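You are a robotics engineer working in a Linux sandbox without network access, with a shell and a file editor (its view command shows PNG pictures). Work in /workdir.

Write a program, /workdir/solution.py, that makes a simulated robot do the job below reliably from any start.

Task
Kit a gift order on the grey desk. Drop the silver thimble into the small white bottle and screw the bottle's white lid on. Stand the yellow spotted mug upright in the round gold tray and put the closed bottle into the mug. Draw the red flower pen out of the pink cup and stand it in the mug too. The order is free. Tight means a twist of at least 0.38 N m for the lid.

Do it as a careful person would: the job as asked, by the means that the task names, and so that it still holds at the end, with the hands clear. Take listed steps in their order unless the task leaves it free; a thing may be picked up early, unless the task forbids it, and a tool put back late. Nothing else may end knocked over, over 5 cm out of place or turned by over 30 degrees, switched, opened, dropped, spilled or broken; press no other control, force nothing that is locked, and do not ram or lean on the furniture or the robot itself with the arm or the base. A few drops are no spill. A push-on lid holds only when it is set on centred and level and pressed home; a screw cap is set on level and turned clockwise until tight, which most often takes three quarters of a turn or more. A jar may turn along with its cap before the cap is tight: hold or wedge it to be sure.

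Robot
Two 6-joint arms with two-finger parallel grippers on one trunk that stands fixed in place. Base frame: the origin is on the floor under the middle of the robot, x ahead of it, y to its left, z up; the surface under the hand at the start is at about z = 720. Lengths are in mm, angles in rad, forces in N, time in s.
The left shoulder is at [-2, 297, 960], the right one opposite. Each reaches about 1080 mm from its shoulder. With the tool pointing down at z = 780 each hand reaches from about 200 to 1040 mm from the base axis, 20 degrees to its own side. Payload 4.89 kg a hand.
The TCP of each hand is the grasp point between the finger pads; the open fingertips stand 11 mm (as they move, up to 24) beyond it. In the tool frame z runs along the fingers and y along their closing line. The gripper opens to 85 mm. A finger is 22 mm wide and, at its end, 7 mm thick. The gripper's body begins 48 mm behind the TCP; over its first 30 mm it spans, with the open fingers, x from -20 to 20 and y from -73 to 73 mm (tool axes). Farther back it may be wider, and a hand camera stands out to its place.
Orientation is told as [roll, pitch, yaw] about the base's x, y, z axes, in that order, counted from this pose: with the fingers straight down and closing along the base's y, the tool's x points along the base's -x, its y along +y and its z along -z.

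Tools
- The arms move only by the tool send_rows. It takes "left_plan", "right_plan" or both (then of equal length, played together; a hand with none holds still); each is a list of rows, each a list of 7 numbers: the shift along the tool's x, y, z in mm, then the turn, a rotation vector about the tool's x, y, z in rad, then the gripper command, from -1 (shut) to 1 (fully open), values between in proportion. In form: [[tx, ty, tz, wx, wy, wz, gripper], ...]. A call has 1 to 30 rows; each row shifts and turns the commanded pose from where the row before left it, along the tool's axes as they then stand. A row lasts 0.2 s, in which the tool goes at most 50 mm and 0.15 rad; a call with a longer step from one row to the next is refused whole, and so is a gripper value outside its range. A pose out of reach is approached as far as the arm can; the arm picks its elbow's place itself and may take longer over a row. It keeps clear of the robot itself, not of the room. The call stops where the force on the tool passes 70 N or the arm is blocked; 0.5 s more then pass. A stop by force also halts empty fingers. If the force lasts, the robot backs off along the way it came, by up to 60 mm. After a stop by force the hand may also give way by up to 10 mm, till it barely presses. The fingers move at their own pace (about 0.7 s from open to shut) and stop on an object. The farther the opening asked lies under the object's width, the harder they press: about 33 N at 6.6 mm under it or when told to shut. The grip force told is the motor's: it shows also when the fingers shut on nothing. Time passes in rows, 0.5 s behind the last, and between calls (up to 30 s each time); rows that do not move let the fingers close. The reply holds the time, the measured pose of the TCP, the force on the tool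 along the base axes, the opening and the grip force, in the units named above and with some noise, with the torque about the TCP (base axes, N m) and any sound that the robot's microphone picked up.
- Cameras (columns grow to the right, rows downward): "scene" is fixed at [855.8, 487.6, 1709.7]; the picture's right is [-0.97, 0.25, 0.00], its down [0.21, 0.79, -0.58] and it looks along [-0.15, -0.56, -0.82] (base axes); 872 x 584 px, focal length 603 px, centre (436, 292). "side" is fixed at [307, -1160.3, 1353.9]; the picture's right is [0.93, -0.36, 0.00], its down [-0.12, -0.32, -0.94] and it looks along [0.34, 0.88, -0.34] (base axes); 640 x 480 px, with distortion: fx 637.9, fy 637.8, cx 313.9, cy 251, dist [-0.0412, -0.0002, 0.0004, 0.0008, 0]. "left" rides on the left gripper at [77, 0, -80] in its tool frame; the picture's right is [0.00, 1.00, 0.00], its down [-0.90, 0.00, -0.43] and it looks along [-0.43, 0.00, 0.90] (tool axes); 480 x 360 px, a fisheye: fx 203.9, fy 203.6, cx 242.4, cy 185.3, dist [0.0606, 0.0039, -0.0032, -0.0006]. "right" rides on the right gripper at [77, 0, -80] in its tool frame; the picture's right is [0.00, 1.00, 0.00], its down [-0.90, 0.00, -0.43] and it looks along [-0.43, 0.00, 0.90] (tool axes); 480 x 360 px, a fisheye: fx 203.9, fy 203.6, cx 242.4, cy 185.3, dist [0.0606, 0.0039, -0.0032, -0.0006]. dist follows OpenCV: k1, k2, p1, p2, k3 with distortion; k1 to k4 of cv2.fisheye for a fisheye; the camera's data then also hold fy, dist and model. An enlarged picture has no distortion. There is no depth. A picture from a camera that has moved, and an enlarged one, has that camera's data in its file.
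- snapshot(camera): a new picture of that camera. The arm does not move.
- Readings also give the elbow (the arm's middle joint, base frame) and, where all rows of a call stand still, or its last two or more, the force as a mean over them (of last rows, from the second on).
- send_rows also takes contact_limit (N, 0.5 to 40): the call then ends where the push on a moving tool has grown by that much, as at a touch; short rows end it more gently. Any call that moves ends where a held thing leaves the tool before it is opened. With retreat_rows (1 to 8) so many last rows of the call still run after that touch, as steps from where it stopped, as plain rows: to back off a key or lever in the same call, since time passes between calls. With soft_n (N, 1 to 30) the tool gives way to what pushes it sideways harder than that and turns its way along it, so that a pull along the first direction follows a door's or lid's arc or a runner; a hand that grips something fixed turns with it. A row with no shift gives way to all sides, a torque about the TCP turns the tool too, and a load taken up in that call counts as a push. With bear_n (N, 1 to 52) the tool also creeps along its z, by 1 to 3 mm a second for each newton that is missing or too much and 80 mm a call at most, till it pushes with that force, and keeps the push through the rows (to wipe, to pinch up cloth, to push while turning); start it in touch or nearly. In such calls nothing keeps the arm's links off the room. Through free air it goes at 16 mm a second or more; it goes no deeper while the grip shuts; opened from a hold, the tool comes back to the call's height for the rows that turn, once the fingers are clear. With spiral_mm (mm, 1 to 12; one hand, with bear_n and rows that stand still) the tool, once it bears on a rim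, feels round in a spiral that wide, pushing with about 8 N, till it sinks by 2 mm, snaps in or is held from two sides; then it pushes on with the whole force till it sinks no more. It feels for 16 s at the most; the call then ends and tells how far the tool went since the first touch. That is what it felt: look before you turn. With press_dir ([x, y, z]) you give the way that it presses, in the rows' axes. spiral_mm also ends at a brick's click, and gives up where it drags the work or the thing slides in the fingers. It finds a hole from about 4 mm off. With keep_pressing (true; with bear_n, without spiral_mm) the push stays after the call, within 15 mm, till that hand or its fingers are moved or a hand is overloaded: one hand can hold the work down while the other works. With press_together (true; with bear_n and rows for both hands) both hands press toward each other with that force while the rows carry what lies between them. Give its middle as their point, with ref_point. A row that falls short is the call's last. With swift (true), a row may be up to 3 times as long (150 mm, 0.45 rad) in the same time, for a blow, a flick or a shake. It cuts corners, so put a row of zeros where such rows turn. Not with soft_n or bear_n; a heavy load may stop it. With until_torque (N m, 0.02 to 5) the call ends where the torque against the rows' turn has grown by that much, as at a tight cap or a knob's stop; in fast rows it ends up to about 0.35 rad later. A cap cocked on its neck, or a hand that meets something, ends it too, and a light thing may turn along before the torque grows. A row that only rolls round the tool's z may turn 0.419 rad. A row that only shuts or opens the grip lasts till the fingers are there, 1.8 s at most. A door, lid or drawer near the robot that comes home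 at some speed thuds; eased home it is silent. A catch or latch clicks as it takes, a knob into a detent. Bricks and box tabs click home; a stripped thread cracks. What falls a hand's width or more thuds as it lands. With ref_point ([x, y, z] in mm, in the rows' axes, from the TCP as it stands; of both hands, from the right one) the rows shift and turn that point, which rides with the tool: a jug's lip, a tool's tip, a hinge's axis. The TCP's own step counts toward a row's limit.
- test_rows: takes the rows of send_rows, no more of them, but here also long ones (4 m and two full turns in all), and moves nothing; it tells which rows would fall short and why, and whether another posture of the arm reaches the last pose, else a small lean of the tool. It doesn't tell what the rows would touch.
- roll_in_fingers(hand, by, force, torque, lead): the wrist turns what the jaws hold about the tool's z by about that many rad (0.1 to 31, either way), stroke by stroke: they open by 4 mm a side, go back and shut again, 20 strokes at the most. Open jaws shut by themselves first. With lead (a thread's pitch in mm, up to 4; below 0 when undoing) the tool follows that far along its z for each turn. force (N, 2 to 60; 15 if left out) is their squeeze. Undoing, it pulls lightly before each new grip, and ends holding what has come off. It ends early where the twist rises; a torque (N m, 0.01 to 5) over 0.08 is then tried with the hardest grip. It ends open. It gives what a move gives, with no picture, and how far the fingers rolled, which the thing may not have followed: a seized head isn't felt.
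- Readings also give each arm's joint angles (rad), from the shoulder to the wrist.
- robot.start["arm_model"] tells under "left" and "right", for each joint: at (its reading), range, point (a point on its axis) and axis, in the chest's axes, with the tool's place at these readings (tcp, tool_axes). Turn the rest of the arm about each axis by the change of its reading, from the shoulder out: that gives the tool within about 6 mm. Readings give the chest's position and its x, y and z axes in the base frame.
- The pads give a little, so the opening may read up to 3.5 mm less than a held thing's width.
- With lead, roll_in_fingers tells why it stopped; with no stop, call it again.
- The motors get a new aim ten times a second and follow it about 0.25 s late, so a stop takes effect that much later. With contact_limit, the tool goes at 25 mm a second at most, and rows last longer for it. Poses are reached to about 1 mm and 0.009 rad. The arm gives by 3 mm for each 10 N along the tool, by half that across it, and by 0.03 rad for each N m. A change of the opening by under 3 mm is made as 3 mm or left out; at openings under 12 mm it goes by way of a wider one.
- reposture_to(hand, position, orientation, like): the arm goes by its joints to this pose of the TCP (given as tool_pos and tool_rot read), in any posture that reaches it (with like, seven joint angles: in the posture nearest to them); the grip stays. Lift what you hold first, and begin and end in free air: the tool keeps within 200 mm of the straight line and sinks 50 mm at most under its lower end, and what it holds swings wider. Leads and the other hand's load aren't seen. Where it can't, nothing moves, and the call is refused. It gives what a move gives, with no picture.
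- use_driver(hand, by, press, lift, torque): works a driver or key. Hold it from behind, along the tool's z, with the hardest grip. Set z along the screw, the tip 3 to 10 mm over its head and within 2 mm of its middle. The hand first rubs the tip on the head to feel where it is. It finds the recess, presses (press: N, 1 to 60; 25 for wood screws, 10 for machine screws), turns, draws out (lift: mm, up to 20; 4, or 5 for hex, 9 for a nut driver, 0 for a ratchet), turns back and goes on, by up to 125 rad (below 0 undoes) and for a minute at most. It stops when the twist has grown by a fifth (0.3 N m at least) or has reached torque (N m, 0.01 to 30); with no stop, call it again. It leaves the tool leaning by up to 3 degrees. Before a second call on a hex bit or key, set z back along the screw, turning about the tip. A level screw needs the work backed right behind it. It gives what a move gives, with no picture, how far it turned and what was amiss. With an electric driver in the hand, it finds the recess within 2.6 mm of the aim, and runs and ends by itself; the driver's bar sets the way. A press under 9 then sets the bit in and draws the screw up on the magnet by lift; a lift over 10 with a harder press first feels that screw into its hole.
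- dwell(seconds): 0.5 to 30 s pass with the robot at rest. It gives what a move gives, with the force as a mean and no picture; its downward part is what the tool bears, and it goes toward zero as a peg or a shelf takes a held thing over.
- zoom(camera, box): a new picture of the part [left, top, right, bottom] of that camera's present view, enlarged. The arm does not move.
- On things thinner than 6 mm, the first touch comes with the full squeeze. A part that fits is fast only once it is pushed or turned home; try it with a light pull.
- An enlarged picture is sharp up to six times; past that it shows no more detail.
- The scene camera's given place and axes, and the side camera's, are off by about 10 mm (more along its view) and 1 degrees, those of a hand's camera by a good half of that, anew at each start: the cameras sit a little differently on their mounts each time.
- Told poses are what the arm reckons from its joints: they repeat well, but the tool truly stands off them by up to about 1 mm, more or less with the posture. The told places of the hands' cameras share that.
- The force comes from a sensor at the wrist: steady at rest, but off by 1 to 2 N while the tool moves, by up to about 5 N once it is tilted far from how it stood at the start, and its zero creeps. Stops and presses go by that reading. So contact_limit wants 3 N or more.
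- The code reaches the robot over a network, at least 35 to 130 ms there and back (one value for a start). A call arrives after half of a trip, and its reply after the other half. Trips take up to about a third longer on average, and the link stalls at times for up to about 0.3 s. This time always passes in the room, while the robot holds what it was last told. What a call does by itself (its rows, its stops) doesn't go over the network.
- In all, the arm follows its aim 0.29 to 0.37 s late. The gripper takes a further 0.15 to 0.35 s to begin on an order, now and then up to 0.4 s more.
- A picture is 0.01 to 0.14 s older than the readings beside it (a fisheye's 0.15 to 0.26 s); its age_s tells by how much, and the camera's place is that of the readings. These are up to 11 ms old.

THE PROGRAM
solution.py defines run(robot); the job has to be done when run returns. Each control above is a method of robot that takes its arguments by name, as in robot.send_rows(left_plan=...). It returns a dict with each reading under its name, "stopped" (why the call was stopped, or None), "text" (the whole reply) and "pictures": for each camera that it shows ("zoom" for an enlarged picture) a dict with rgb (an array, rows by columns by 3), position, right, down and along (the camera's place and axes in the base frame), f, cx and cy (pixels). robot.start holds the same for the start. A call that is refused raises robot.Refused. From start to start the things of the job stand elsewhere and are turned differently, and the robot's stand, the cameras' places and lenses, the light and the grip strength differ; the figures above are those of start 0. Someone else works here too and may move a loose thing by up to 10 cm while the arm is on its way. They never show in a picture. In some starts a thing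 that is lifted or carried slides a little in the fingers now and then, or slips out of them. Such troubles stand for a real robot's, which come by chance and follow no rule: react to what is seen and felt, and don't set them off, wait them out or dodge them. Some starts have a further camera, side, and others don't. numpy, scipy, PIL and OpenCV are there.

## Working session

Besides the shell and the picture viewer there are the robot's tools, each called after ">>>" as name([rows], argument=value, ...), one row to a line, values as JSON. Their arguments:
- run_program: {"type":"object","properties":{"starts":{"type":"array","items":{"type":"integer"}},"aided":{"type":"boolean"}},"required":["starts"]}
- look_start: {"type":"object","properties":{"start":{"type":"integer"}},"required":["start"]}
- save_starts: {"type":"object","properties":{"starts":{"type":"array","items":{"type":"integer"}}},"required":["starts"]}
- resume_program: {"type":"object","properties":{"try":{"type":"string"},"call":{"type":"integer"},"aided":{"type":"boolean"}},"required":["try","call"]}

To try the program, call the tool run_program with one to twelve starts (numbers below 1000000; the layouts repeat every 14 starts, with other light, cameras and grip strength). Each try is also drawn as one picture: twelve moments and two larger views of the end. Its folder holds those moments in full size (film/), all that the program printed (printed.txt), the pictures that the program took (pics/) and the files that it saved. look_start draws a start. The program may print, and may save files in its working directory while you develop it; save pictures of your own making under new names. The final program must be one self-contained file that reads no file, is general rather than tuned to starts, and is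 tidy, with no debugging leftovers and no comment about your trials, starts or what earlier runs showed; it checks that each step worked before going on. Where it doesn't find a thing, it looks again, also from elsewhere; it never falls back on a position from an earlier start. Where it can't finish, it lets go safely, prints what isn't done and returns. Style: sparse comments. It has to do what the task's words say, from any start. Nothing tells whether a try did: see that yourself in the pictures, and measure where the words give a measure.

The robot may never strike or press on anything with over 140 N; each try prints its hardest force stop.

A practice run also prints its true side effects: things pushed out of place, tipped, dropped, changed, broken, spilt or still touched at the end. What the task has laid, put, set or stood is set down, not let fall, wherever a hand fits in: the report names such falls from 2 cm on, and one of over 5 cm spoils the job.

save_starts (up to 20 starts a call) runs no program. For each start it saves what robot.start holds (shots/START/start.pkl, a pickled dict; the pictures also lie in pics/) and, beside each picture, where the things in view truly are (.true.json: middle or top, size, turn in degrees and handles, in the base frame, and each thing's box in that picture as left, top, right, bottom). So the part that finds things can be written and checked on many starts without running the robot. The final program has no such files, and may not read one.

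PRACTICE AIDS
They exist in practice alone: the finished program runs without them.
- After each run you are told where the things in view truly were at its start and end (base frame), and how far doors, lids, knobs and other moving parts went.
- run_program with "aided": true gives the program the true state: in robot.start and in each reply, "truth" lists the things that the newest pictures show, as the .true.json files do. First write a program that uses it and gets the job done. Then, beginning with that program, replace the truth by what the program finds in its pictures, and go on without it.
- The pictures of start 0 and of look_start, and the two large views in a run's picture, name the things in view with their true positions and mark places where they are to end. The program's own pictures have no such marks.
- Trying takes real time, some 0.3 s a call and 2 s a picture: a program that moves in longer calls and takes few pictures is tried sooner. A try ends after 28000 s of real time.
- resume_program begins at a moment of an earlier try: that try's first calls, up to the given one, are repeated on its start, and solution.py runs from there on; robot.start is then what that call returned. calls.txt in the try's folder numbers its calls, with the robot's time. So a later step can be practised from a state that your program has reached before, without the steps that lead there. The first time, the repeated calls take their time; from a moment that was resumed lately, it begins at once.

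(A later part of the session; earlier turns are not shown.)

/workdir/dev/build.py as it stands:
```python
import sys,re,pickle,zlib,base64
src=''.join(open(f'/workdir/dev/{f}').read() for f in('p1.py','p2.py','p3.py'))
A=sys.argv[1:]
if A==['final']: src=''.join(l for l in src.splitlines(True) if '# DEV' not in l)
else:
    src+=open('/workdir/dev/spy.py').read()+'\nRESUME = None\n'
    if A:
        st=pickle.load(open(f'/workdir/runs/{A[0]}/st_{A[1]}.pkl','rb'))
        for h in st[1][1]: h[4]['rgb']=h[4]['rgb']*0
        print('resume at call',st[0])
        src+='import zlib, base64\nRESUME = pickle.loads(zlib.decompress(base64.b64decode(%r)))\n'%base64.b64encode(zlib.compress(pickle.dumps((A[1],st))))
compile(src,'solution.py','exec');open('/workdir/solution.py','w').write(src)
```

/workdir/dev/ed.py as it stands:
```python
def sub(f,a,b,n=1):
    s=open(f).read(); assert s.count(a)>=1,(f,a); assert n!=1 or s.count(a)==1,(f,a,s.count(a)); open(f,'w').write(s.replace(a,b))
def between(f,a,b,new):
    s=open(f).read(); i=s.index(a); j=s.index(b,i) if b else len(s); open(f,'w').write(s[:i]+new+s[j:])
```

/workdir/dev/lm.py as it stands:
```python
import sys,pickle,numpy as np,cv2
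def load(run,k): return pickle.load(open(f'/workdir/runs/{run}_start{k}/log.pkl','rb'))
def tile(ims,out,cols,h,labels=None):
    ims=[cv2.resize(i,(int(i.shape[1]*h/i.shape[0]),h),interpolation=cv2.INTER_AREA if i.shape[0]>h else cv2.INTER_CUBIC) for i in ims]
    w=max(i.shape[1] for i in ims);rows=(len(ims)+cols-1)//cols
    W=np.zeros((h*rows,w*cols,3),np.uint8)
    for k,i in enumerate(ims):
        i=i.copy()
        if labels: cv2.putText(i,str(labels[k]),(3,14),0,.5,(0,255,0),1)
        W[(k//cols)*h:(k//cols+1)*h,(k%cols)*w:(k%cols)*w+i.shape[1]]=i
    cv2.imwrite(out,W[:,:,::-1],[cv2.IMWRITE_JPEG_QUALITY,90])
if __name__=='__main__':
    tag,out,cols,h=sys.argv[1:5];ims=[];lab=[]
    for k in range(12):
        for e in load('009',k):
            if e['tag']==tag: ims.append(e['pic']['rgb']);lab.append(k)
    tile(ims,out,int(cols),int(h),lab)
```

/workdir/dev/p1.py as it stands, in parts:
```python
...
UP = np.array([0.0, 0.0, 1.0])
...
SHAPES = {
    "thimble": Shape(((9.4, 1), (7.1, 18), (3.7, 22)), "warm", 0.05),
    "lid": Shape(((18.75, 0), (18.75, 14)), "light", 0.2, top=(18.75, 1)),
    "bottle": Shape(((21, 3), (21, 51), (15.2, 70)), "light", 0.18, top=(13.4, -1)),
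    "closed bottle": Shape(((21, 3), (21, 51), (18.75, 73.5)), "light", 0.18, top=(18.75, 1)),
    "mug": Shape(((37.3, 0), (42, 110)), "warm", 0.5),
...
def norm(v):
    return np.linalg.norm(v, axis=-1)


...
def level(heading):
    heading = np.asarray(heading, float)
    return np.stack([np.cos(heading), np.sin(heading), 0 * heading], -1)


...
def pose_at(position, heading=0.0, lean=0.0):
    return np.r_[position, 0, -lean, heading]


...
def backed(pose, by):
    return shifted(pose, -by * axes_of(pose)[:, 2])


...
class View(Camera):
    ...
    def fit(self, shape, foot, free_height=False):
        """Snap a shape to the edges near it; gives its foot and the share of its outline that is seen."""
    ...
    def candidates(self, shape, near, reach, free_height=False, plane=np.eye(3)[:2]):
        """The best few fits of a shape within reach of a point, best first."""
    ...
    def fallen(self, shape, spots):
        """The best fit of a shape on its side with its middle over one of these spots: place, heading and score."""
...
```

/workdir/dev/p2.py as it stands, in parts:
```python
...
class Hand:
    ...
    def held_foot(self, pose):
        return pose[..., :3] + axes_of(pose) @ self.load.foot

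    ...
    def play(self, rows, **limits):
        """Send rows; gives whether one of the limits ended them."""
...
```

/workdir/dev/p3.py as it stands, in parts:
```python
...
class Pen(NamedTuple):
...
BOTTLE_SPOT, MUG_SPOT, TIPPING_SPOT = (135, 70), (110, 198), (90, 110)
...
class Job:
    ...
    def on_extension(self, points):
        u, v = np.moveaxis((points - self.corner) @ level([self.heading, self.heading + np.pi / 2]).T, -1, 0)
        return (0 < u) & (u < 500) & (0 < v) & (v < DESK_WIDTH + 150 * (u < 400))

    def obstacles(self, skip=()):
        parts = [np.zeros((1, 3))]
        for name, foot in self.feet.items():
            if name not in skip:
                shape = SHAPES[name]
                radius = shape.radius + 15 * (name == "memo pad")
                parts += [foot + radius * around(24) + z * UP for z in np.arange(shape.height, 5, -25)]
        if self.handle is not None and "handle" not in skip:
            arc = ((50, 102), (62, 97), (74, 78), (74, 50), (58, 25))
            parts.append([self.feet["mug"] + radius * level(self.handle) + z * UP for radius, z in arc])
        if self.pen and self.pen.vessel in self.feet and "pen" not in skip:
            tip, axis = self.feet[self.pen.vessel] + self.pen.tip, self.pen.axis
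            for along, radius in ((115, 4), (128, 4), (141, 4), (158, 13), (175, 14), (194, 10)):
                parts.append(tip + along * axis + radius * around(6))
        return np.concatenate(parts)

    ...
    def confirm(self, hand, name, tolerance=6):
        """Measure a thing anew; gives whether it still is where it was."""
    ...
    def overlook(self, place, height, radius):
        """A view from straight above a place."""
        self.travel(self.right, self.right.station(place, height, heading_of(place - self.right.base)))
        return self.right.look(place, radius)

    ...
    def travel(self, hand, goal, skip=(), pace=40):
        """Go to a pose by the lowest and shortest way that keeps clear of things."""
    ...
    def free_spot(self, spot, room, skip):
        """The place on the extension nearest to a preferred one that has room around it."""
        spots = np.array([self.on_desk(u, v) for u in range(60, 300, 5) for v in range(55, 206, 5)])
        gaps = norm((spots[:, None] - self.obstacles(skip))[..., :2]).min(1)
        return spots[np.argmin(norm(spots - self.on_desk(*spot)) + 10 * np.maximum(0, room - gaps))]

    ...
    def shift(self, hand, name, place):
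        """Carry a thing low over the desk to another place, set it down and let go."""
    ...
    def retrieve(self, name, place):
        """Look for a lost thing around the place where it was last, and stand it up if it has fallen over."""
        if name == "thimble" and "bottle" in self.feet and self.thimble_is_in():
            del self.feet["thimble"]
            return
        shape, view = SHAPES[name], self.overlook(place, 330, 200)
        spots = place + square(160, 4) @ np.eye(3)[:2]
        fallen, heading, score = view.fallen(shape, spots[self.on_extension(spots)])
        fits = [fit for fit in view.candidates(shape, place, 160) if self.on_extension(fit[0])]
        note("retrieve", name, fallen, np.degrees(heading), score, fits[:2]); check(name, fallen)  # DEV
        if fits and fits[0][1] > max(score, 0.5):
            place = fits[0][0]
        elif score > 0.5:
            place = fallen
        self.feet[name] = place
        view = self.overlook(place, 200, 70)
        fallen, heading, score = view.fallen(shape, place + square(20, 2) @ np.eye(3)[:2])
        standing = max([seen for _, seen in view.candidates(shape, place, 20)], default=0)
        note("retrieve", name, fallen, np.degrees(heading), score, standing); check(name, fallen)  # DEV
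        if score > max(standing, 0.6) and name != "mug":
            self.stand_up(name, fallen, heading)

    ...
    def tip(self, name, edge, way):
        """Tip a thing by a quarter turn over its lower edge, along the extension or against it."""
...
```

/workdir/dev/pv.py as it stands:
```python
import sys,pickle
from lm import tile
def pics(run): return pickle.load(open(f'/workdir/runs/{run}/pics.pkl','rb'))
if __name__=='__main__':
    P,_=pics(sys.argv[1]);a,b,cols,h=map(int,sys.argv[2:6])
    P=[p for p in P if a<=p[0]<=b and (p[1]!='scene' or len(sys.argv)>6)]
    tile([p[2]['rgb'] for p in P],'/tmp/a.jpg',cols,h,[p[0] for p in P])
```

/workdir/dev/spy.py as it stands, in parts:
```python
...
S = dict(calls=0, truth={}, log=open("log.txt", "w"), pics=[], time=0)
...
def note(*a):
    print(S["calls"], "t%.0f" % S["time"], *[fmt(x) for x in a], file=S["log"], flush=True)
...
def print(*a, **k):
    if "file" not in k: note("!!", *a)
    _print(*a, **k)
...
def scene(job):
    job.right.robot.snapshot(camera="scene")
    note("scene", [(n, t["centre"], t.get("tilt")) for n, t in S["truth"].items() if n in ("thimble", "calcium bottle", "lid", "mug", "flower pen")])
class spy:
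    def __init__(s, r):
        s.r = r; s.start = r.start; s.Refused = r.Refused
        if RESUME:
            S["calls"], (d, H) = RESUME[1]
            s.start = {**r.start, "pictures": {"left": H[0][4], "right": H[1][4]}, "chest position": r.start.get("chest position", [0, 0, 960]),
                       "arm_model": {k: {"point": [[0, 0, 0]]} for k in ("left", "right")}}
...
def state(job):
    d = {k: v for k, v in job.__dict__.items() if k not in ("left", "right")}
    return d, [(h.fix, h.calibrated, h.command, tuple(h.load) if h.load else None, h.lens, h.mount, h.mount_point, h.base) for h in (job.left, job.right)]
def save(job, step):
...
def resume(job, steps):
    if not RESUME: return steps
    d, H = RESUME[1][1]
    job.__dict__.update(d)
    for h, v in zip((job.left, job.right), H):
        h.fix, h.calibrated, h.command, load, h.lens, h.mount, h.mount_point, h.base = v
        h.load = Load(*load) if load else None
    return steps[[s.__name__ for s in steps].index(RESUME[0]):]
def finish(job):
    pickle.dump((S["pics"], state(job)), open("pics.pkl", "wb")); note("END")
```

```bash
cd /workdir/dev && python3 - <<'E'
from ed import *
sub('spy.py','[s.__name__ for s in steps]','[s.__name__ for s, _ in steps]')
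sub('spy.py','''    d = {k: v for k, v in job.__dict__.items() if k not in ("left", "right")}
''','''    d = {k: tuple(v) if isinstance(v, Pen) else v for k, v in job.__dict__.items() if k not in ("left", "right")}
''')
sub('spy.py','''    job.__dict__.update(d)
''','''    job.__dict__.update(d)
    job.pen = Pen(*job.pen) if job.pen and len(job.pen) == 3 else None
    if TEST.get("exec"): exec(TEST["exec"], globals(), dict(job=job))
''')
sub('spy.py','''        s.r = r; s.start''','''        S["rng"] = np.random.default_rng(int(abs(np.sum(r.start["pictures"].get("scene", {}).get("position", 1))) * 1000) + TEST.get("seed", 0))
        if TEST.get("drop"): TEST["drop"] = list(S["rng"].permutation(TEST["drop"])[:TEST.get("drops", 1)])
        s.r = r; s.start''')
open('spy.py','a').write('''_move = Hand.move
def move(self, goal, *a, **k):
    if self.load and self.load.name in TEST.get("drop", ()) and norm((goal - self.pose)[:2]) > 70:
        TEST["drop"].remove(self.load.name)
        _move(self, self.pose + (goal - self.pose) * S["rng"].uniform(*TEST.get("at", (0.15, 0.9))), *a, **k)
        note("TEST DROP", self.load.name, self.held_foot(self.pose))
        load = self.load; self.load = None; self.command = (self.width + 12) / 42.5 - 1
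        self.play([np.r_[(-1) ** i * 6, 0, 0, 0, (-1) ** i * 0.1, 0] for i in range(4)])
        self.play([np.zeros(6)] * 2); self.command = -1; self.load = load; self.play([np.zeros(6)])
    return _move(self, goal, *a, **k)
Hand.move = move
''')
sub('build.py',"+'\\nRESUME = None\\n'","+'\\nRESUME = None\\nTEST = %s\\n'%os.environ.get('TEST','{}')")
sub('build.py','import sys,re','import os,sys,re')
E
python3 build.py 016_start12 drop_thimble
```

```text
resume at call 94
```

>>> resume_program(try="016_start12", call=94, aided=true)

```text
start 12: the program ran to its end; ended at 566 s after 299 calls; force stops 0; side effects: none; picture: runs/017_start12/film.png
truly, at the start (base frame, mm): thimble middle [503.0, -122.0, 751.0], turned 80.0 degrees; calcium bottle middle [772.0, -216.0, 775.0], turned -58.0 degrees; mug middle [895.0, -259.0, 795.0], turned -45.0 degrees; coin dish middle [900.0, 110.0, 752.0], turned -171.0 degrees; flower pen middle [873.0, -459.0, 830.0], turned -22.0 degrees; scanner lid middle [577.0, -637.0, 880.0], turned to -0.0 degrees (shut 0.0, open 65.0); printer ink door middle [456.0, -569.0, 813.0], turned to -0.0 degrees (shut 0.0, open 85.0); ink cartridge middle [488.0, -601.0, 804.0], turned -135.0 degrees; lid middle [707.0, -71.0, 747.0], turned -45.0 degrees; printer middle [548.0, -661.0, 854.0], turned -135.0 degrees; printer power key middle [373.0, -730.0, 872.0], slid to -0.0 (shut 0.0, open 2.0)
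truly, at the end (base frame, mm): thimble middle [903.0, 114.0, 762.0], turned -17.0 degrees; calcium bottle middle [901.0, 114.0, 785.0], turned -71.0 degrees; mug middle [909.0, 97.0, 801.0], turned -54.0 degrees; coin dish middle [900.0, 110.0, 752.0], turned -171.0 degrees; flower pen middle [914.0, 88.0, 839.0], turned 52.0 degrees; printer ink door middle [456.0, -569.0, 813.0], turned to -0.0 degrees (shut 0.0, open 85.0); scanner lid middle [577.0, -637.0, 880.0], turned to -0.0 degrees (shut 0.0, open 65.0); ink cartridge middle [488.0, -601.0, 804.0], turned -135.0 degrees; printer power key middle [373.0, -730.0, 872.0], slid to -0.0 (shut 0.0, open 2.0); printer middle [548.0, -661.0, 854.0], turned -135.0 degrees; printer copy key middle [398.0, -754.0, 872.0], slid to -0.0 (shut 0.0, open 2.0); memo pad middle [767.0, -342.0, 758.0], turned -33.0 degrees; memo pad middle [764.0, -339.0, 746.0], turned -45.0 degrees; printer scan key middle [423.0, -779.0, 872.0], slid to -0.0 (shut 0.0, open 2.0)
truly, parts that move: scanner lid turns from 0 (shut) to 65 (open) degrees: -0 at the start, -0 to -0 on the way, -0 at the end; printer ink door turns from 0 (shut) to 85 (open) degrees: -0 at the start, -0 to -0 on the way, -0 at the end; printer power key slides from 0 (shut) to 2 (open) mm: -0 at the start, -0 to -0 on the way, -0 at the end; monitor power key slides from 0 (shut) to 2 (open) mm: -0 at the start, -0 to -0 on the way, -0 at the end; printer copy key slides from 0 (shut) to 2 (open) mm: -0 at the start, -0 to -0 on the way, -0 at the end; printer scan key slides from 0 (shut) to 2 (open) mm: -0 at the start, -0 to -0 on the way, -0 at the end; top desk drawer slides from 0 (shut) to 336 (open) mm: 0 at the start, 0 to 0 on the way, 0 at the end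; keyboard tray slides from 0 (shut) to 250 (open) mm: 0 at the start, 0 to 0 on the way, 0 at the end
Trouble: the thimble slipped out of the right hand.
The gift order is kitted.
```

```bash
cd /workdir && grep -v "room\|   err\|moved\|twist\|stop " runs/017_start12/log.txt | cut -c1-170 | head -44;  grep "twist\|stroke" runs/017_start12/log.txt | cut -c1-120 | tail -7; awk '/STEP stand_pen/{f=1} f' runs/017_start12/log.txt | grep "sight\|pen " | cut -c1-150; cd dev; python3 pv.py 017_start12 104 160 7 200
```

```text
94 t0 STEP drop_thimble
98 t130 sight right thimble [502.6 -122.4 740.0] (([-0.53 0.02 0.00] 1.00) ([8.7 1.6 0.0] 0.15))
103 t138 take thimble 16.80 24.10
107 t145 !! Trouble: the thimble slipped out of the right hand.
108 t145 scene ((thimble (604.00 -156.00 752.00) 0) (calcium bottle (772.00 -216.00 775.00) 0) (mug (895.00 -259.00 795.00) 0) (flower pen (873.00 -459.00 830.00) 29) (li
108 t145 STEP drop_thimble
113 t151 sight right bottle [771.9 -216.2 740.0] (([-0.16 -0.21 0.00] 1.00) ([31.1 2.5 0.0] 0.28))
114 t151 filled 0.50
117 t154 retrieve thimble [759.3 -210.6 740.0] 60.00 0.79 (([606.4 -159.4 740.0] 1.00) ([760.1 -215.2 740.0] 0.51))
121 t160 retrieve thimble [608.6 -158.4 740.0] 240.00 0.44 1.00
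125 t165 sight right thimble [606.4 -159.4 740.0] (([0.34 0.02 0.00] 1.00) ([15.4 -4.4 0.0] 0.11))
130 t173 take thimble 16.80 24.60
138 t184 sight right bottle [771.7 -216.4 740.0] (([0.16 -0.31 0.00] 1.00) ([12.1 -2.7 0.0] 0.39))
142 t189 sight right bottle [771.9 -216.7 740.0] (([0.09 -0.05 0.00] 0.72))
149 t197 sight right bottle [771.9 -216.7 740.0] (([-0.14 -0.16 0.00] 1.00) ([-16.1 -0.0 0.0] 0.25))
150 t197 filled 1.74
150 t197 STEP seat_lid
151 t197 sight right lid [707.4 -70.3 740.0] (([-1.0 -0.2 0.0] 1.00) ([-4.2 7.8 0.0] 0.47))
158 t205 sight right bottle [771.7 -216.9 740.0] (([0.27 0.24 0.00] 1.00) ([11.6 3.9 0.0] 0.38))
162 t213 take bottle 39.60 25.10
168 t221 gauge bottle (([0.22 -0.09 -0.74] 0.92) ([0.25 -0.08 -0.87] 0.89))
169 t223 down bottle True [590.8 -174.0 0.0]
173 t228 sight right bottle [590.8 -174.0 740.0] (([-0.23 -0.85 0.00] 1.00) ([-0.22 -0.86 0.00] 1.00))
182 t241 sight right bottle [590.6 -174.9 740.0] (([0.24 0.51 0.00] 1.00) ([5.6 0.0 0.0] 0.36))
185 t249 take bottle 39.60 24.40
188 t252 sight right bottle [590.8 -174.4 740.0] (([-0.53 -0.54 0.00] 1.00) ([-19.0 19.7 0.0] 0.53))
193 t258 sight right lid [706.4 -70.5 740.0] (([0.23 -0.15 0.00] 1.00) ([0.27 -0.20 0.00] 1.00))
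198 t267 take lid 37.20 24.60
205 t276 sight right bottle [590.3 -174.9 740.0] (([-0.13 -0.18 0.00] 1.00) ([-19.1 3.4 0.0] 0.47))
206 t276 gauge lid (([0.66 0.12 -0.59] 0.85) ([0.38 -0.08 -0.37] 0.83))
208 t278 gauge lid (([0.10 -0.46 0.12] 0.82) ([0.82 0.38 -0.75] 0.81))
210 t280 gauge lid (([2.1 0.6 -2.1] 0.75) ([-5.7 -0.7 5.1] 0.68))
210 t280 seat True [0.23 0.33 0.10]
210 t280 STEP screw_lid
213 t285 take lid 37.20 25.10
214 t289 stroke 1 False [590.7 -174.9 825.4 0.00 -0.01 -1.39] [0.14 -0.12 0.04] 0.01
218 t296 take lid 37.60 24.60
219 t301 stroke 1 False [590.6 -174.7 825.8 0.00 0.00 -1.39] [0.07 -0.03 0.03] 0.01
223 t309 take lid 37.60 24.80
224 t313 stroke 1 False [590.3 -175.4 825.0 0.01 0.00 -1.39] [0.13 -0.17 0.04] 0.00
228 t321 take lid 36.90 24.20
229 t326 stroke 1 True [590.1 -174.4 825.9 -0.00 0.00 -1.18] [0.16 -0.01 -0.09] 0.00
241 t345 STEP stage_mug
245 t353 sight right mug [883.9 -247.3 740.0] (([-22.7 20.0 0.0] 0.69) ([-22.7 19.5 0.0] 0.69))
229 t326 stroke 1 True [590.1 -174.4 825.9 -0.00 0.00 -1.18] [0.16 -0.01 -0.09] 0.00
230 t327 twist 0.03 -1.19
231 t328 twist 0.20 -1.19
232 t329 twist 0.36 -1.20
233 t330 twist 0.43 -1.22
234 t332 twist 0.44 -1.22
235 t333 twist 0.47 -1.23
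306 t439 sight right cup [891.0 -452.3 740.0] (([0.14 -0.30 0.00] 0.82) ([0.20 -0.23 0.00] 0.82))
306 t439 pen cup [20.5 19.1 5.0] [-0.39 -0.26 0.88] 0.44
306 t439    err pen [2.4 1.7 -3.9] tilt 29 z (737.00 922.00)
312 t446 sight right cup [891.2 -452.6 740.0] (([-0.38 0.10 0.00] 0.65) ([-0.33 0.15 0.00] 0.65))
312 t446 pen cup [20.6 19.0 5.0] [-0.39 -0.26 0.88] 0.37
312 t446    err pen [2.2 1.6 -3.9] tilt 29 z (737.00 922.00)
317 t455 take pen 8.40 24.70
327 t475    moved flower pen (873.00 -459.00 830.00) (678.00 -91.00 966.00) 1
327 t475 gauge pen [-1.7 0.0 -2.0] [0.01 -0.00 1.00] 0.72
327 t475    err pen [0.2 0.1 -2.6] tilt 1 z (871.00 1062.00)
328 t475 sight left mug [667.4 -63.8 740.0] (([-0.11 -0.27 0.00] 1.00))
336 t484    moved flower pen (678.00 -91.00 966.00) (697.00 -92.00 966.00) 10
336 t484 gauge pen [-0.14 -0.00 0.00] [0.18 -0.02 0.98] 0.64
336 t484    err pen [0.0 -0.3 -2.7] tilt 10 z (869.00 1063.00)
337 t484 sight left mug [667.3 -64.1 740.0] (([-0.07 0.07 0.00] 1.00))
341 t494 pen down [0.0 0.4 -2.1]
342 t494    moved flower pen (697.00 -92.00 966.00) (673.00 -91.00 839.00) 11
342 t494 sight left mug [667.2 -64.0 740.0] (([-0.16 -0.74 0.00] 0.69))
346 t499    moved flower pen (673.00 -91.00 839.00) (681.00 -87.00 833.00) 24
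351 t509 sight right mug [667.2 -64.0 740.0] (([-0.84 -0.11 0.00] 0.93) ([-18.5 4.0 0.0] 0.12))
352 t509 pen mug [-18.3 -21.2 5.0] [0.36 -0.03 0.93] 0.54
352 t509    err pen [0.3 -1.1 -2.2] tilt 24 z (739.00 928.00)
362 t523 sight left tray [901.7 109.2 742.0] (([-0.77 0.45 0.00] 1.00))
368 t531 sight left mug [666.4 -64.1 740.0] (([1.5 0.6 0.0] 0.96))
380 t549    moved flower pen (681.00 -87.00 833.00) (915.00 89.00 865.00) 24
380 t549 sight left tray [900.9 109.6 742.0] (([-0.29 0.04 0.00] 0.71))
384 t554    moved flower pen (915.00 89.00 865.00) (914.00 89.00 839.00) 25
384 t554 sight left tray [900.6 109.7 742.0] (([0.54 -0.43 0.00] 0.71))
389 t560 sight left served mug [900.6 110.0 747.0] (([-1.4 1.2 0.0] 0.94) ([-1.4 1.1 0.0] 0.94))
390 t560 sight left tray [900.6 109.7 742.0] (([1.0 -0.5 0.0] 0.74))
```

View /tmp/a.jpg

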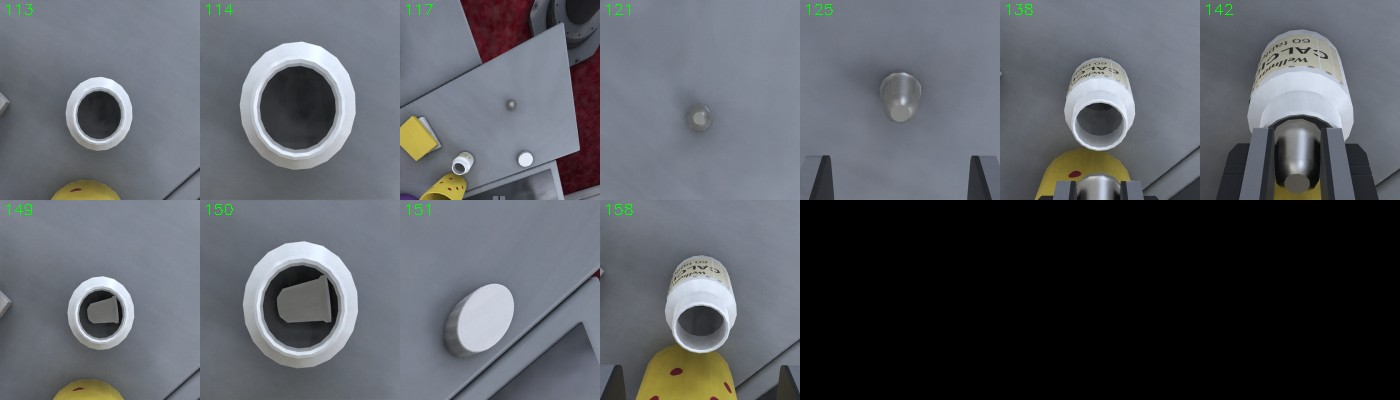

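```bash
cd /workdir && awk '/STEP stage_mug/{f=1} f' runs/017_start12/log.txt | grep -v room | head -9 | cut -c1-150; cd dev; python3 - <<'E'
from ed import *
f='p3.py'
sub(f,'''        fallen, heading, score = view.fallen(shape, spots[self.on_extension(spots)])
        fits = [fit for fit in view.candidates(shape, place, 160) if self.on_extension(fit[0])]
''','''        fallen, heading, score = view.fallen(shape, spots[self.vacant(spots, name)])
        fits = [fit for fit in view.candidates(shape, place, 160) if self.vacant(fit[0], name)]
''')
sub(f,'''    def obstacles(self, skip=()):''','''    def vacant(self, points, name):
        """Whether a thing could be at these points of the extension, where no other is known to be."""
        clear = [norm((points - foot)[..., :2]) > SHAPES[other].radius + 8 for other, foot in self.feet.items()
                 if other != name]
        return np.all([self.on_extension(points), *clear], 0)

    def obstacles(self, skip=()):''')
E
cat > /tmp/t1.txt <<'E'
{"exec": """
h = job.right
spot = job.free_spot(TIPPING_SPOT, 130, ("lid",))
job.shift(h, "lid", spot)
e = level(job.heading)
for k in range(2):
    foot = job.feet["lid"]; way = 1 - 2 * k
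    job.travel(h, pose_at(foot + 50 * UP, job.heading))
    job.tip("lid", foot + way * 18.75 * e, way)
    scene(job)
    job.tip("lid", foot + way * 32.75 * e, way)
    job.feet["lid"] = foot + way * 51.5 * e
    h.move(backed(h.pose, 70))
    scene(job)
    job.overlook(job.feet["lid"], 200, 40)
    job.travel(h, pose_at(job.feet["lid"] + 79 * UP, job.heading))
    job.confirm(h, "lid")
finish(job); raise SystemExit
"""}
E
TEST="$(cat /tmp/t1.txt)" python3 build.py 016_start12 drop_thimble; ls ../runs/016_start1/st_*
```

```text
241 t345 STEP stage_mug
245 t353 sight right mug [883.9 -247.3 740.0] (([-22.7 20.0 0.0] 0.69) ([-22.7 19.5 0.0] 0.69))
245 t353    err mug [0.37 0.18] tilt 0 z (740.00 850.00)
245 t353 handle 312.00
250 t358 sight right mug [861.3 -227.3 740.0] (([0.12 -0.19 0.00] 0.88) ([-0.05 0.00 0.00] 0.88))
250 t358    err mug [0.49 -0.00] tilt 0 z (740.00 850.00)
250 t358 handle 316.00
253 t363 take mug 7.60 25.10
259 t373 stop right stopped in row 5 (right hand): the force on the tool changed by as much as was asked; the  [627.1 -64.7 849.5 -0.04 -0.01 1.57] 7.
resume at call 94
../runs/016_start1/st_drop_thimble.pkl
../runs/016_start1/st_hold_bottle.pkl
../runs/016_start1/st_screw_lid.pkl
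../runs/016_start1/st_seat_lid.pkl
../runs/016_start1/st_serve_mug.pkl
../runs/016_start1/st_stage_mug.pkl
../runs/016_start1/st_stand_bottle.pkl
../runs/016_start1/st_stand_pen.pkl
../runs/016_start1/st_survey.pkl
```

>>> resume_program(try="016_start1", call=1, aided=true)

```text
start 1: the program crashed; ended at 71 s after 63 calls; force stops 0; side effects: none; picture: runs/018_start1/film.png
truly, at the start (base frame, mm): thimble middle [686.0, -120.0, 751.0], turned 125.0 degrees; calcium bottle middle [755.0, -285.0, 775.0], turned 50.0 degrees; mug middle [931.0, -294.0, 795.0], turned -45.0 degrees; coin dish middle [897.0, 50.0, 752.0], turned 73.0 degrees; flower pen middle [909.0, -494.0, 830.0], turned -22.0 degrees; scanner lid middle [612.0, -672.0, 880.0], turned to -0.0 degrees (shut 0.0, open 65.0); printer ink door middle [491.0, -604.0, 813.0], turned to -0.0 degrees (shut 0.0, open 85.0); ink cartridge middle [524.0, -636.0, 804.0], turned -135.0 degrees; printer power key middle [409.0, -765.0, 872.0], slid to -0.0 (shut 0.0, open 2.0); lid middle [743.0, -106.0, 747.0], turned -45.0 degrees; printer middle [583.0, -696.0, 854.0], turned -135.0 degrees; printer copy key middle [434.0, -790.0, 872.0], slid to -0.0 (shut 0.0, open 2.0); printer scan key middle [459.0, -814.0, 872.0], slid to -0.0 (shut 0.0, open 2.0)
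truly, at the end (base frame, mm): thimble middle [686.0, -120.0, 751.0], turned 125.0 degrees; calcium bottle middle [755.0, -285.0, 775.0], turned 50.0 degrees; mug middle [931.0, -294.0, 795.0], turned -45.0 degrees; coin dish middle [897.0, 50.0, 752.0], turned 73.0 degrees; flower pen middle [909.0, -494.0, 830.0], turned -22.0 degrees; memo pad middle [802.0, -377.0, 758.0], turned -33.0 degrees; memo pad middle [799.0, -374.0, 746.0], turned -45.0 degrees; pen cup middle [938.0, -499.0, 795.0], turned -45.0 degrees; small pail middle [1033.0, -381.0, 817.0], turned -75.0 degrees; scanner lid middle [612.0, -672.0, 880.0], turned to -0.0 degrees (shut 0.0, open 65.0); lid middle [743.0, -106.0, 747.0], turned -45.0 degrees; ink cartridge middle [524.0, -636.0, 804.0], turned -135.0 degrees; printer ink door middle [491.0, -604.0, 813.0], turned to -0.0 degrees (shut 0.0, open 85.0); printer middle [583.0, -696.0, 854.0], turned -135.0 degrees; tape dispenser middle [1068.0, -657.0, 776.0], turned -35.0 degrees; monitor power key middle [1080.0, -152.0, 758.0], slid to -0.0 (shut 0.0, open 2.0)
truly, parts that move: scanner lid turns from 0 (shut) to 65 (open) degrees: -0 at the start, -0 to -0 on the way, -0 at the end; printer ink door turns from 0 (shut) to 85 (open) degrees: -0 at the start, -0 to -0 on the way, -0 at the end; printer power key slides from 0 (shut) to 2 (open) mm: -0 at the start, -0 to -0 on the way, -0 at the end; printer copy key slides from 0 (shut) to 2 (open) mm: -0 at the start, -0 to -0 on the way, -0 at the end; printer scan key slides from 0 (shut) to 2 (open) mm: -0 at the start, -0 to -0 on the way, -0 at the end; monitor power key slides from 0 (shut) to 2 (open) mm: -0 at the start, -0 to -0 on the way, -0 at the end; top desk drawer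 slides from 0 (shut) to 336 (open) mm: 0 at the start, 0 to 0 on the way, 0 at the end; keyboard tray slides from 0 (shut) to 250 (open) mm: 0 at the start, 0 to 0 on the way, 0 at the end
Traceback (most recent call last):
  File "solution.py", line 1249, in run
    steps = resume(job, steps)  # DEV
  File "solution.py", line 1325, in resume
    if TEST.get("exec"): exec(TEST["exec"], globals(), dict(job=job))
                         ~~~~^^^^^^^^^^^^^^^^^^^^^^^^^^^^^^^^^^^^^^^^
  File "<string>", line 4, in <module>
  File "solution.py", line 830, in shift
    self.pick(hand, name)
    ~~~~~~~~~^^^^^^^^^^^^
  File "solution.py", line 808, in pick
    if self.confirm(hand, name) and norm((plan() - pose)[3:]) < 0.1:
       ~~~~~~~~~~~~^^^^^^^^^^^^
  File "solution.py", line 615, in confirm
    self.search(hand, name)
    ~~~~~~~~~~~^^^^^^^^^^^^
  File "solution.py", line 607, in search
    raise Lost(f"did not find the {missing[0]}", missing[0], self.feet.get(missing[0], middle))
<run_path>.Lost: did not find the lid
```

```bash
cd /workdir/dev; TEST="$(cat /tmp/t1.txt)" python3 build.py 016_start1 drop_thimble
```

```text
resume at call 72
```

>>> resume_program(try="016_start1", call=72, aided=true)

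```text
start 1: the program crashed; ended at 115 s after 7 calls; force stops 0; side effects: none; picture: runs/019_start1/film.png
truly, at the start (base frame, mm): thimble middle [686.0, -120.0, 751.0], turned 125.0 degrees; calcium bottle middle [755.0, -285.0, 775.0], turned 50.0 degrees; mug middle [931.0, -294.0, 795.0], turned -45.0 degrees; coin dish middle [897.0, 50.0, 752.0], turned 73.0 degrees; flower pen middle [909.0, -494.0, 830.0], turned -22.0 degrees; scanner lid middle [612.0, -672.0, 880.0], turned to -0.0 degrees (shut 0.0, open 65.0); printer ink door middle [491.0, -604.0, 813.0], turned to -0.0 degrees (shut 0.0, open 85.0); ink cartridge middle [524.0, -636.0, 804.0], turned -135.0 degrees; printer power key middle [409.0, -765.0, 872.0], slid to -0.0 (shut 0.0, open 2.0); lid middle [743.0, -106.0, 747.0], turned -45.0 degrees; printer middle [583.0, -696.0, 854.0], turned -135.0 degrees; printer copy key middle [434.0, -790.0, 872.0], slid to -0.0 (shut 0.0, open 2.0); printer scan key middle [459.0, -814.0, 872.0], slid to -0.0 (shut 0.0, open 2.0)
truly, at the end (base frame, mm): thimble middle [686.0, -120.0, 751.0], turned 125.0 degrees; calcium bottle middle [755.0, -285.0, 775.0], turned 50.0 degrees; mug middle [931.0, -294.0, 795.0], turned -45.0 degrees; coin dish middle [897.0, 50.0, 752.0], turned 73.0 degrees; flower pen middle [909.0, -494.0, 830.0], turned -22.0 degrees; lid middle [743.0, -106.0, 747.0], turned -45.0 degrees; monitor power key middle [1080.0, -152.0, 758.0], slid to -0.0 (shut 0.0, open 2.0); keyboard tray middle [1088.0, 83.0, 626.0], slid to 0.0 (shut 0.0, open 250.0); notepad middle [1174.0, 213.0, 748.0], turned 15.0 degrees; monitor middle [1160.0, -116.0, 947.0], turned -123.0 degrees
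truly, parts that move: scanner lid turns from 0 (shut) to 65 (open) degrees: -0 at the start, -0 to -0 on the way, -0 at the end; printer ink door turns from 0 (shut) to 85 (open) degrees: -0 at the start, -0 to -0 on the way, -0 at the end; printer power key slides from 0 (shut) to 2 (open) mm: -0 at the start, -0 to -0 on the way, -0 at the end; printer copy key slides from 0 (shut) to 2 (open) mm: -0 at the start, -0 to -0 on the way, -0 at the end; printer scan key slides from 0 (shut) to 2 (open) mm: -0 at the start, -0 to -0 on the way, -0 at the end; monitor power key slides from 0 (shut) to 2 (open) mm: -0 at the start, -0 to -0 on the way, -0 at the end; top desk drawer slides from 0 (shut) to 336 (open) mm: 0 at the start, 0 to 0 on the way, 0 at the end; keyboard tray slides from 0 (shut) to 250 (open) mm: 0 at the start, 0 to 0 on the way, 0 at the end
Traceback (most recent call last):
  File "solution.py", line 1249, in run
    steps = resume(job, steps)  # DEV
  File "solution.py", line 1325, in resume
    if TEST.get("exec"): exec(TEST["exec"], globals(), dict(job=job))
                         ~~~~^^^^^^^^^^^^^^^^^^^^^^^^^^^^^^^^^^^^^^^^
  File "<string>", line 4, in <module>
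  File "solution.py", line 830, in shift
    self.pick(hand, name)
    ~~~~~~~~~^^^^^^^^^^^^
  File "solution.py", line 808, in pick
    if self.confirm(hand, name) and norm((plan() - pose)[3:]) < 0.1:
       ~~~~~~~~~~~~^^^^^^^^^^^^
  File "solution.py", line 615, in confirm
    self.search(hand, name)
    ~~~~~~~~~~~^^^^^^^^^^^^
  File "solution.py", line 591, in search
    self.travel(hand, pose)
    ~~~~~~~~~~~^^^^^^^^^^^^
  File "solution.py", line 757, in travel
    hand.move(pose, pace)
    ~~~~~~~~~^^^^^^^^^^^^
  File "solution.py", line 1341, in move
    return _move(self, goal, *a, **k)
  File "solution.py", line 400, in move
    raise Halt(f"the {self.side} hand does not reach {goal[:3].round()}")
<run_path>.Halt: the right hand does not reach [917.0 176.0 948.0]
```

```bash
cd /workdir; d=$(ls -dt runs/*_start1 | head -1); grep -v "room\|   err\|moved" $d/log.txt | sed 's/(thimble.*(lid/(lid/; s/stopped in row.*; the//' | cut -c1-170 | tail -32; cd dev; python3 pv.py $(basename $d) 90 200 5 260
```

```text
76 t111 sight right lid [742.4 -105.6 740.0] ()
76 t111 LOST lidTraceback (most recent call last):
  File "/workdir/dev/pv.py", line 5, in <module>
    P,_=pics(sys.argv[1]);a,b,cols,h=map(int,sys.argv[2:6])
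        ~~~~^^^^^^^^^^^^^
  File "/workdir/dev/pv.py", line 3, in pics
    def pics(run): return pickle.load(open(f'/workdir/runs/{run}/pics.pkl','rb'))
                                      ~~~~^^^^^^^^^^^^^^^^^^^^^^^^^^^^^^^^^^^^^^
FileNotFoundError: [Errno 2] No such file or directory: '/workdir/runs/019_start1/pics.pkl'
```

View /tmp/a.jpg

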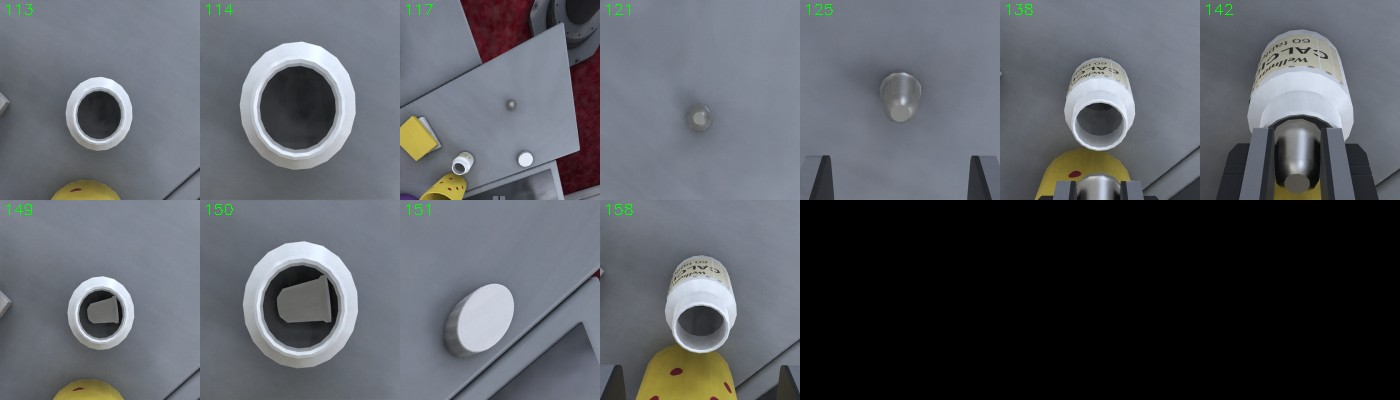

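```bash
cd /workdir/dev; python3 - <<'E'
from ed import *
sub('spy.py','''    if TEST.get("exec"): exec(TEST["exec"], globals(), dict(job=job))
''','')
sub('spy.py','''    return steps[[s.__name__''','''    if TEST.get("exec"):
        try: exec(TEST["exec"], {**globals(), "job": job})
        except (Trouble, Halt) as e: print("TEST", e); scene(job); return finish(job) or []
        if TEST.get("end"): return []
    return steps[[s.__name__''')
E
sed -i 's/^finish(job); raise SystemExit$//; s/^{"exec"/{"end": 1, "exec"/' /tmp/t1.txt; TEST="$(cat /tmp/t1.txt)" python3 build.py 016_start1 drop_thimble
```

```text
resume at call 72
```

>>> resume_program(try="016_start1", call=72, aided=true)

```text
start 1: the program ran to its end; ended at 247 s after 88 calls; force stops 0; side effects: none; picture: runs/020_start1/film.png
truly, at the start (base frame, mm): thimble middle [686.0, -120.0, 751.0], turned 125.0 degrees; calcium bottle middle [755.0, -285.0, 775.0], turned 50.0 degrees; mug middle [931.0, -294.0, 795.0], turned -45.0 degrees; coin dish middle [897.0, 50.0, 752.0], turned 73.0 degrees; flower pen middle [909.0, -494.0, 830.0], turned -22.0 degrees; scanner lid middle [612.0, -672.0, 880.0], turned to -0.0 degrees (shut 0.0, open 65.0); printer ink door middle [491.0, -604.0, 813.0], turned to -0.0 degrees (shut 0.0, open 85.0); ink cartridge middle [524.0, -636.0, 804.0], turned -135.0 degrees; printer power key middle [409.0, -765.0, 872.0], slid to -0.0 (shut 0.0, open 2.0); lid middle [743.0, -106.0, 747.0], turned -45.0 degrees; printer middle [583.0, -696.0, 854.0], turned -135.0 degrees; printer copy key middle [434.0, -790.0, 872.0], slid to -0.0 (shut 0.0, open 2.0); printer scan key middle [459.0, -814.0, 872.0], slid to -0.0 (shut 0.0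, open 2.0)
truly, at the end (base frame, mm): thimble middle [686.0, -120.0, 751.0], turned 125.0 degrees; calcium bottle middle [755.0, -285.0, 775.0], turned 50.0 degrees; mug middle [931.0, -294.0, 795.0], turned -45.0 degrees; coin dish middle [897.0, 50.0, 752.0], turned 73.0 degrees; flower pen middle [909.0, -494.0, 830.0], turned -22.0 degrees; lid middle [563.0, -167.0, 747.0], turned -37.0 degrees; memo pad middle [799.0, -374.0, 746.0], turned -45.0 degrees; memo pad middle [802.0, -377.0, 758.0], turned -33.0 degrees; ink cartridge middle [735.0, -167.0, 422.0], turned -135.0 degrees; printer ink door middle [491.0, -604.0, 813.0], turned to -0.0 degrees (shut 0.0, open 85.0); top desk drawer middle [775.0, -264.0, 442.0], slid to 0.0 (shut 0.0, open 336.0)
truly, parts that move: scanner lid turns from 0 (shut) to 65 (open) degrees: -0 at the start, -0 to -0 on the way, -0 at the end; printer ink door turns from 0 (shut) to 85 (open) degrees: -0 at the start, -0 to -0 on the way, -0 at the end; printer power key slides from 0 (shut) to 2 (open) mm: -0 at the start, -0 to -0 on the way, -0 at the end; printer copy key slides from 0 (shut) to 2 (open) mm: -0 at the start, -0 to -0 on the way, -0 at the end; printer scan key slides from 0 (shut) to 2 (open) mm: -0 at the start, -0 to -0 on the way, -0 at the end; monitor power key slides from 0 (shut) to 2 (open) mm: -0 at the start, -0 to -0 on the way, -0 at the end; top desk drawer slides from 0 (shut) to 336 (open) mm: 0 at the start, 0 to 0 on the way, 0 at the end; keyboard tray slides from 0 (shut) to 250 (open) mm: 0 at the start, 0 to 0 on the way, 0 at the end
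The gift order is kitted.
```

```bash
cd /workdir; d=$(ls -dt runs/*_start1 | head -1); grep -v "room\|   err\|moved" $d/log.txt | sed 's/(thimble.*(lid/(lid/; s/stopped in row.*; the//' | cut -c1-170 | tail -32; cd dev; python3 pv.py $(basename $d) 90 200 5 260
```

```text
76 t111 sight right lid [742.4 -105.6 740.0] (([0.94 -0.30 0.00] 1.00) ([0.87 -0.22 0.00] 1.00))
79 t117 take lid 37.20 32.10
84 t125 gauge lid (([0.65 0.56 -0.85] 0.89) ([0.40 0.51 -0.61] 0.89))
85 t127 stop right   [563.3 -166.1 766.2 0.00 -0.00 0.00] 37.20
85 t127 down lid True [562.8 -166.3 -0.1]
88 t130 sight right lid [562.8 -166.3 740.0] (([-0.10 -0.09 0.00] 1.00) ([-0.09 -0.06 0.00] 1.00))
96 t144 take lid 37.20 32.30
100 t152 stop right   [595.2 -198.2 766.3 0.00 0.79 -0.78] 37.20
100 t152 tipped [0.5 0.2 -0.2 0.00 0.00 0.01]
103 t154 scene ((lid (579.00 -186.00 759.00) 90))
109 t165 take lid 37.20 32.60
113 t174 stop right   [604.5 -207.9 767.3 -0.00 0.78 -0.78] 37.20
113 t174 tipped [-0.1 0.4 0.8 -0.00 -0.01 0.00]
117 t177 scene ((lid (599.00 -202.00 747.00) 180))
124 t188 sight right lid [599.2 -202.8 740.0] (([0.43 -0.26 0.00] 1.00) ([6.3 -12.0 0.0] 0.07))
132 t202 take lid 37.20 33.00
135 t209 stop right   [567.7 -171.0 766.7 -0.00 -0.79 -0.79] 37.20
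135 t209 tipped [0.1 0.1 0.2 -0.00 -0.00 -0.00]
138 t210 scene ((lid (579.00 -186.00 759.00) 90))
143 t220 take lid 37.20 32.10
146 t228 stop right   [557.7 -162.0 768.0 0.00 -0.79 -0.79] 37.20
146 t228 tipped [0.0 -0.8 1.5 0.00 -0.00 -0.00]
150 t231 scene ((lid (563.00 -167.00 747.00) 0))
160 t247 sight right lid [563.2 -166.7 740.0] (([0.1 -1.1 0.0] 1.00) ([0.2 -1.1 0.0] 1.00))
160 t247 !! The gift order is kitted.
160 t247 END
```

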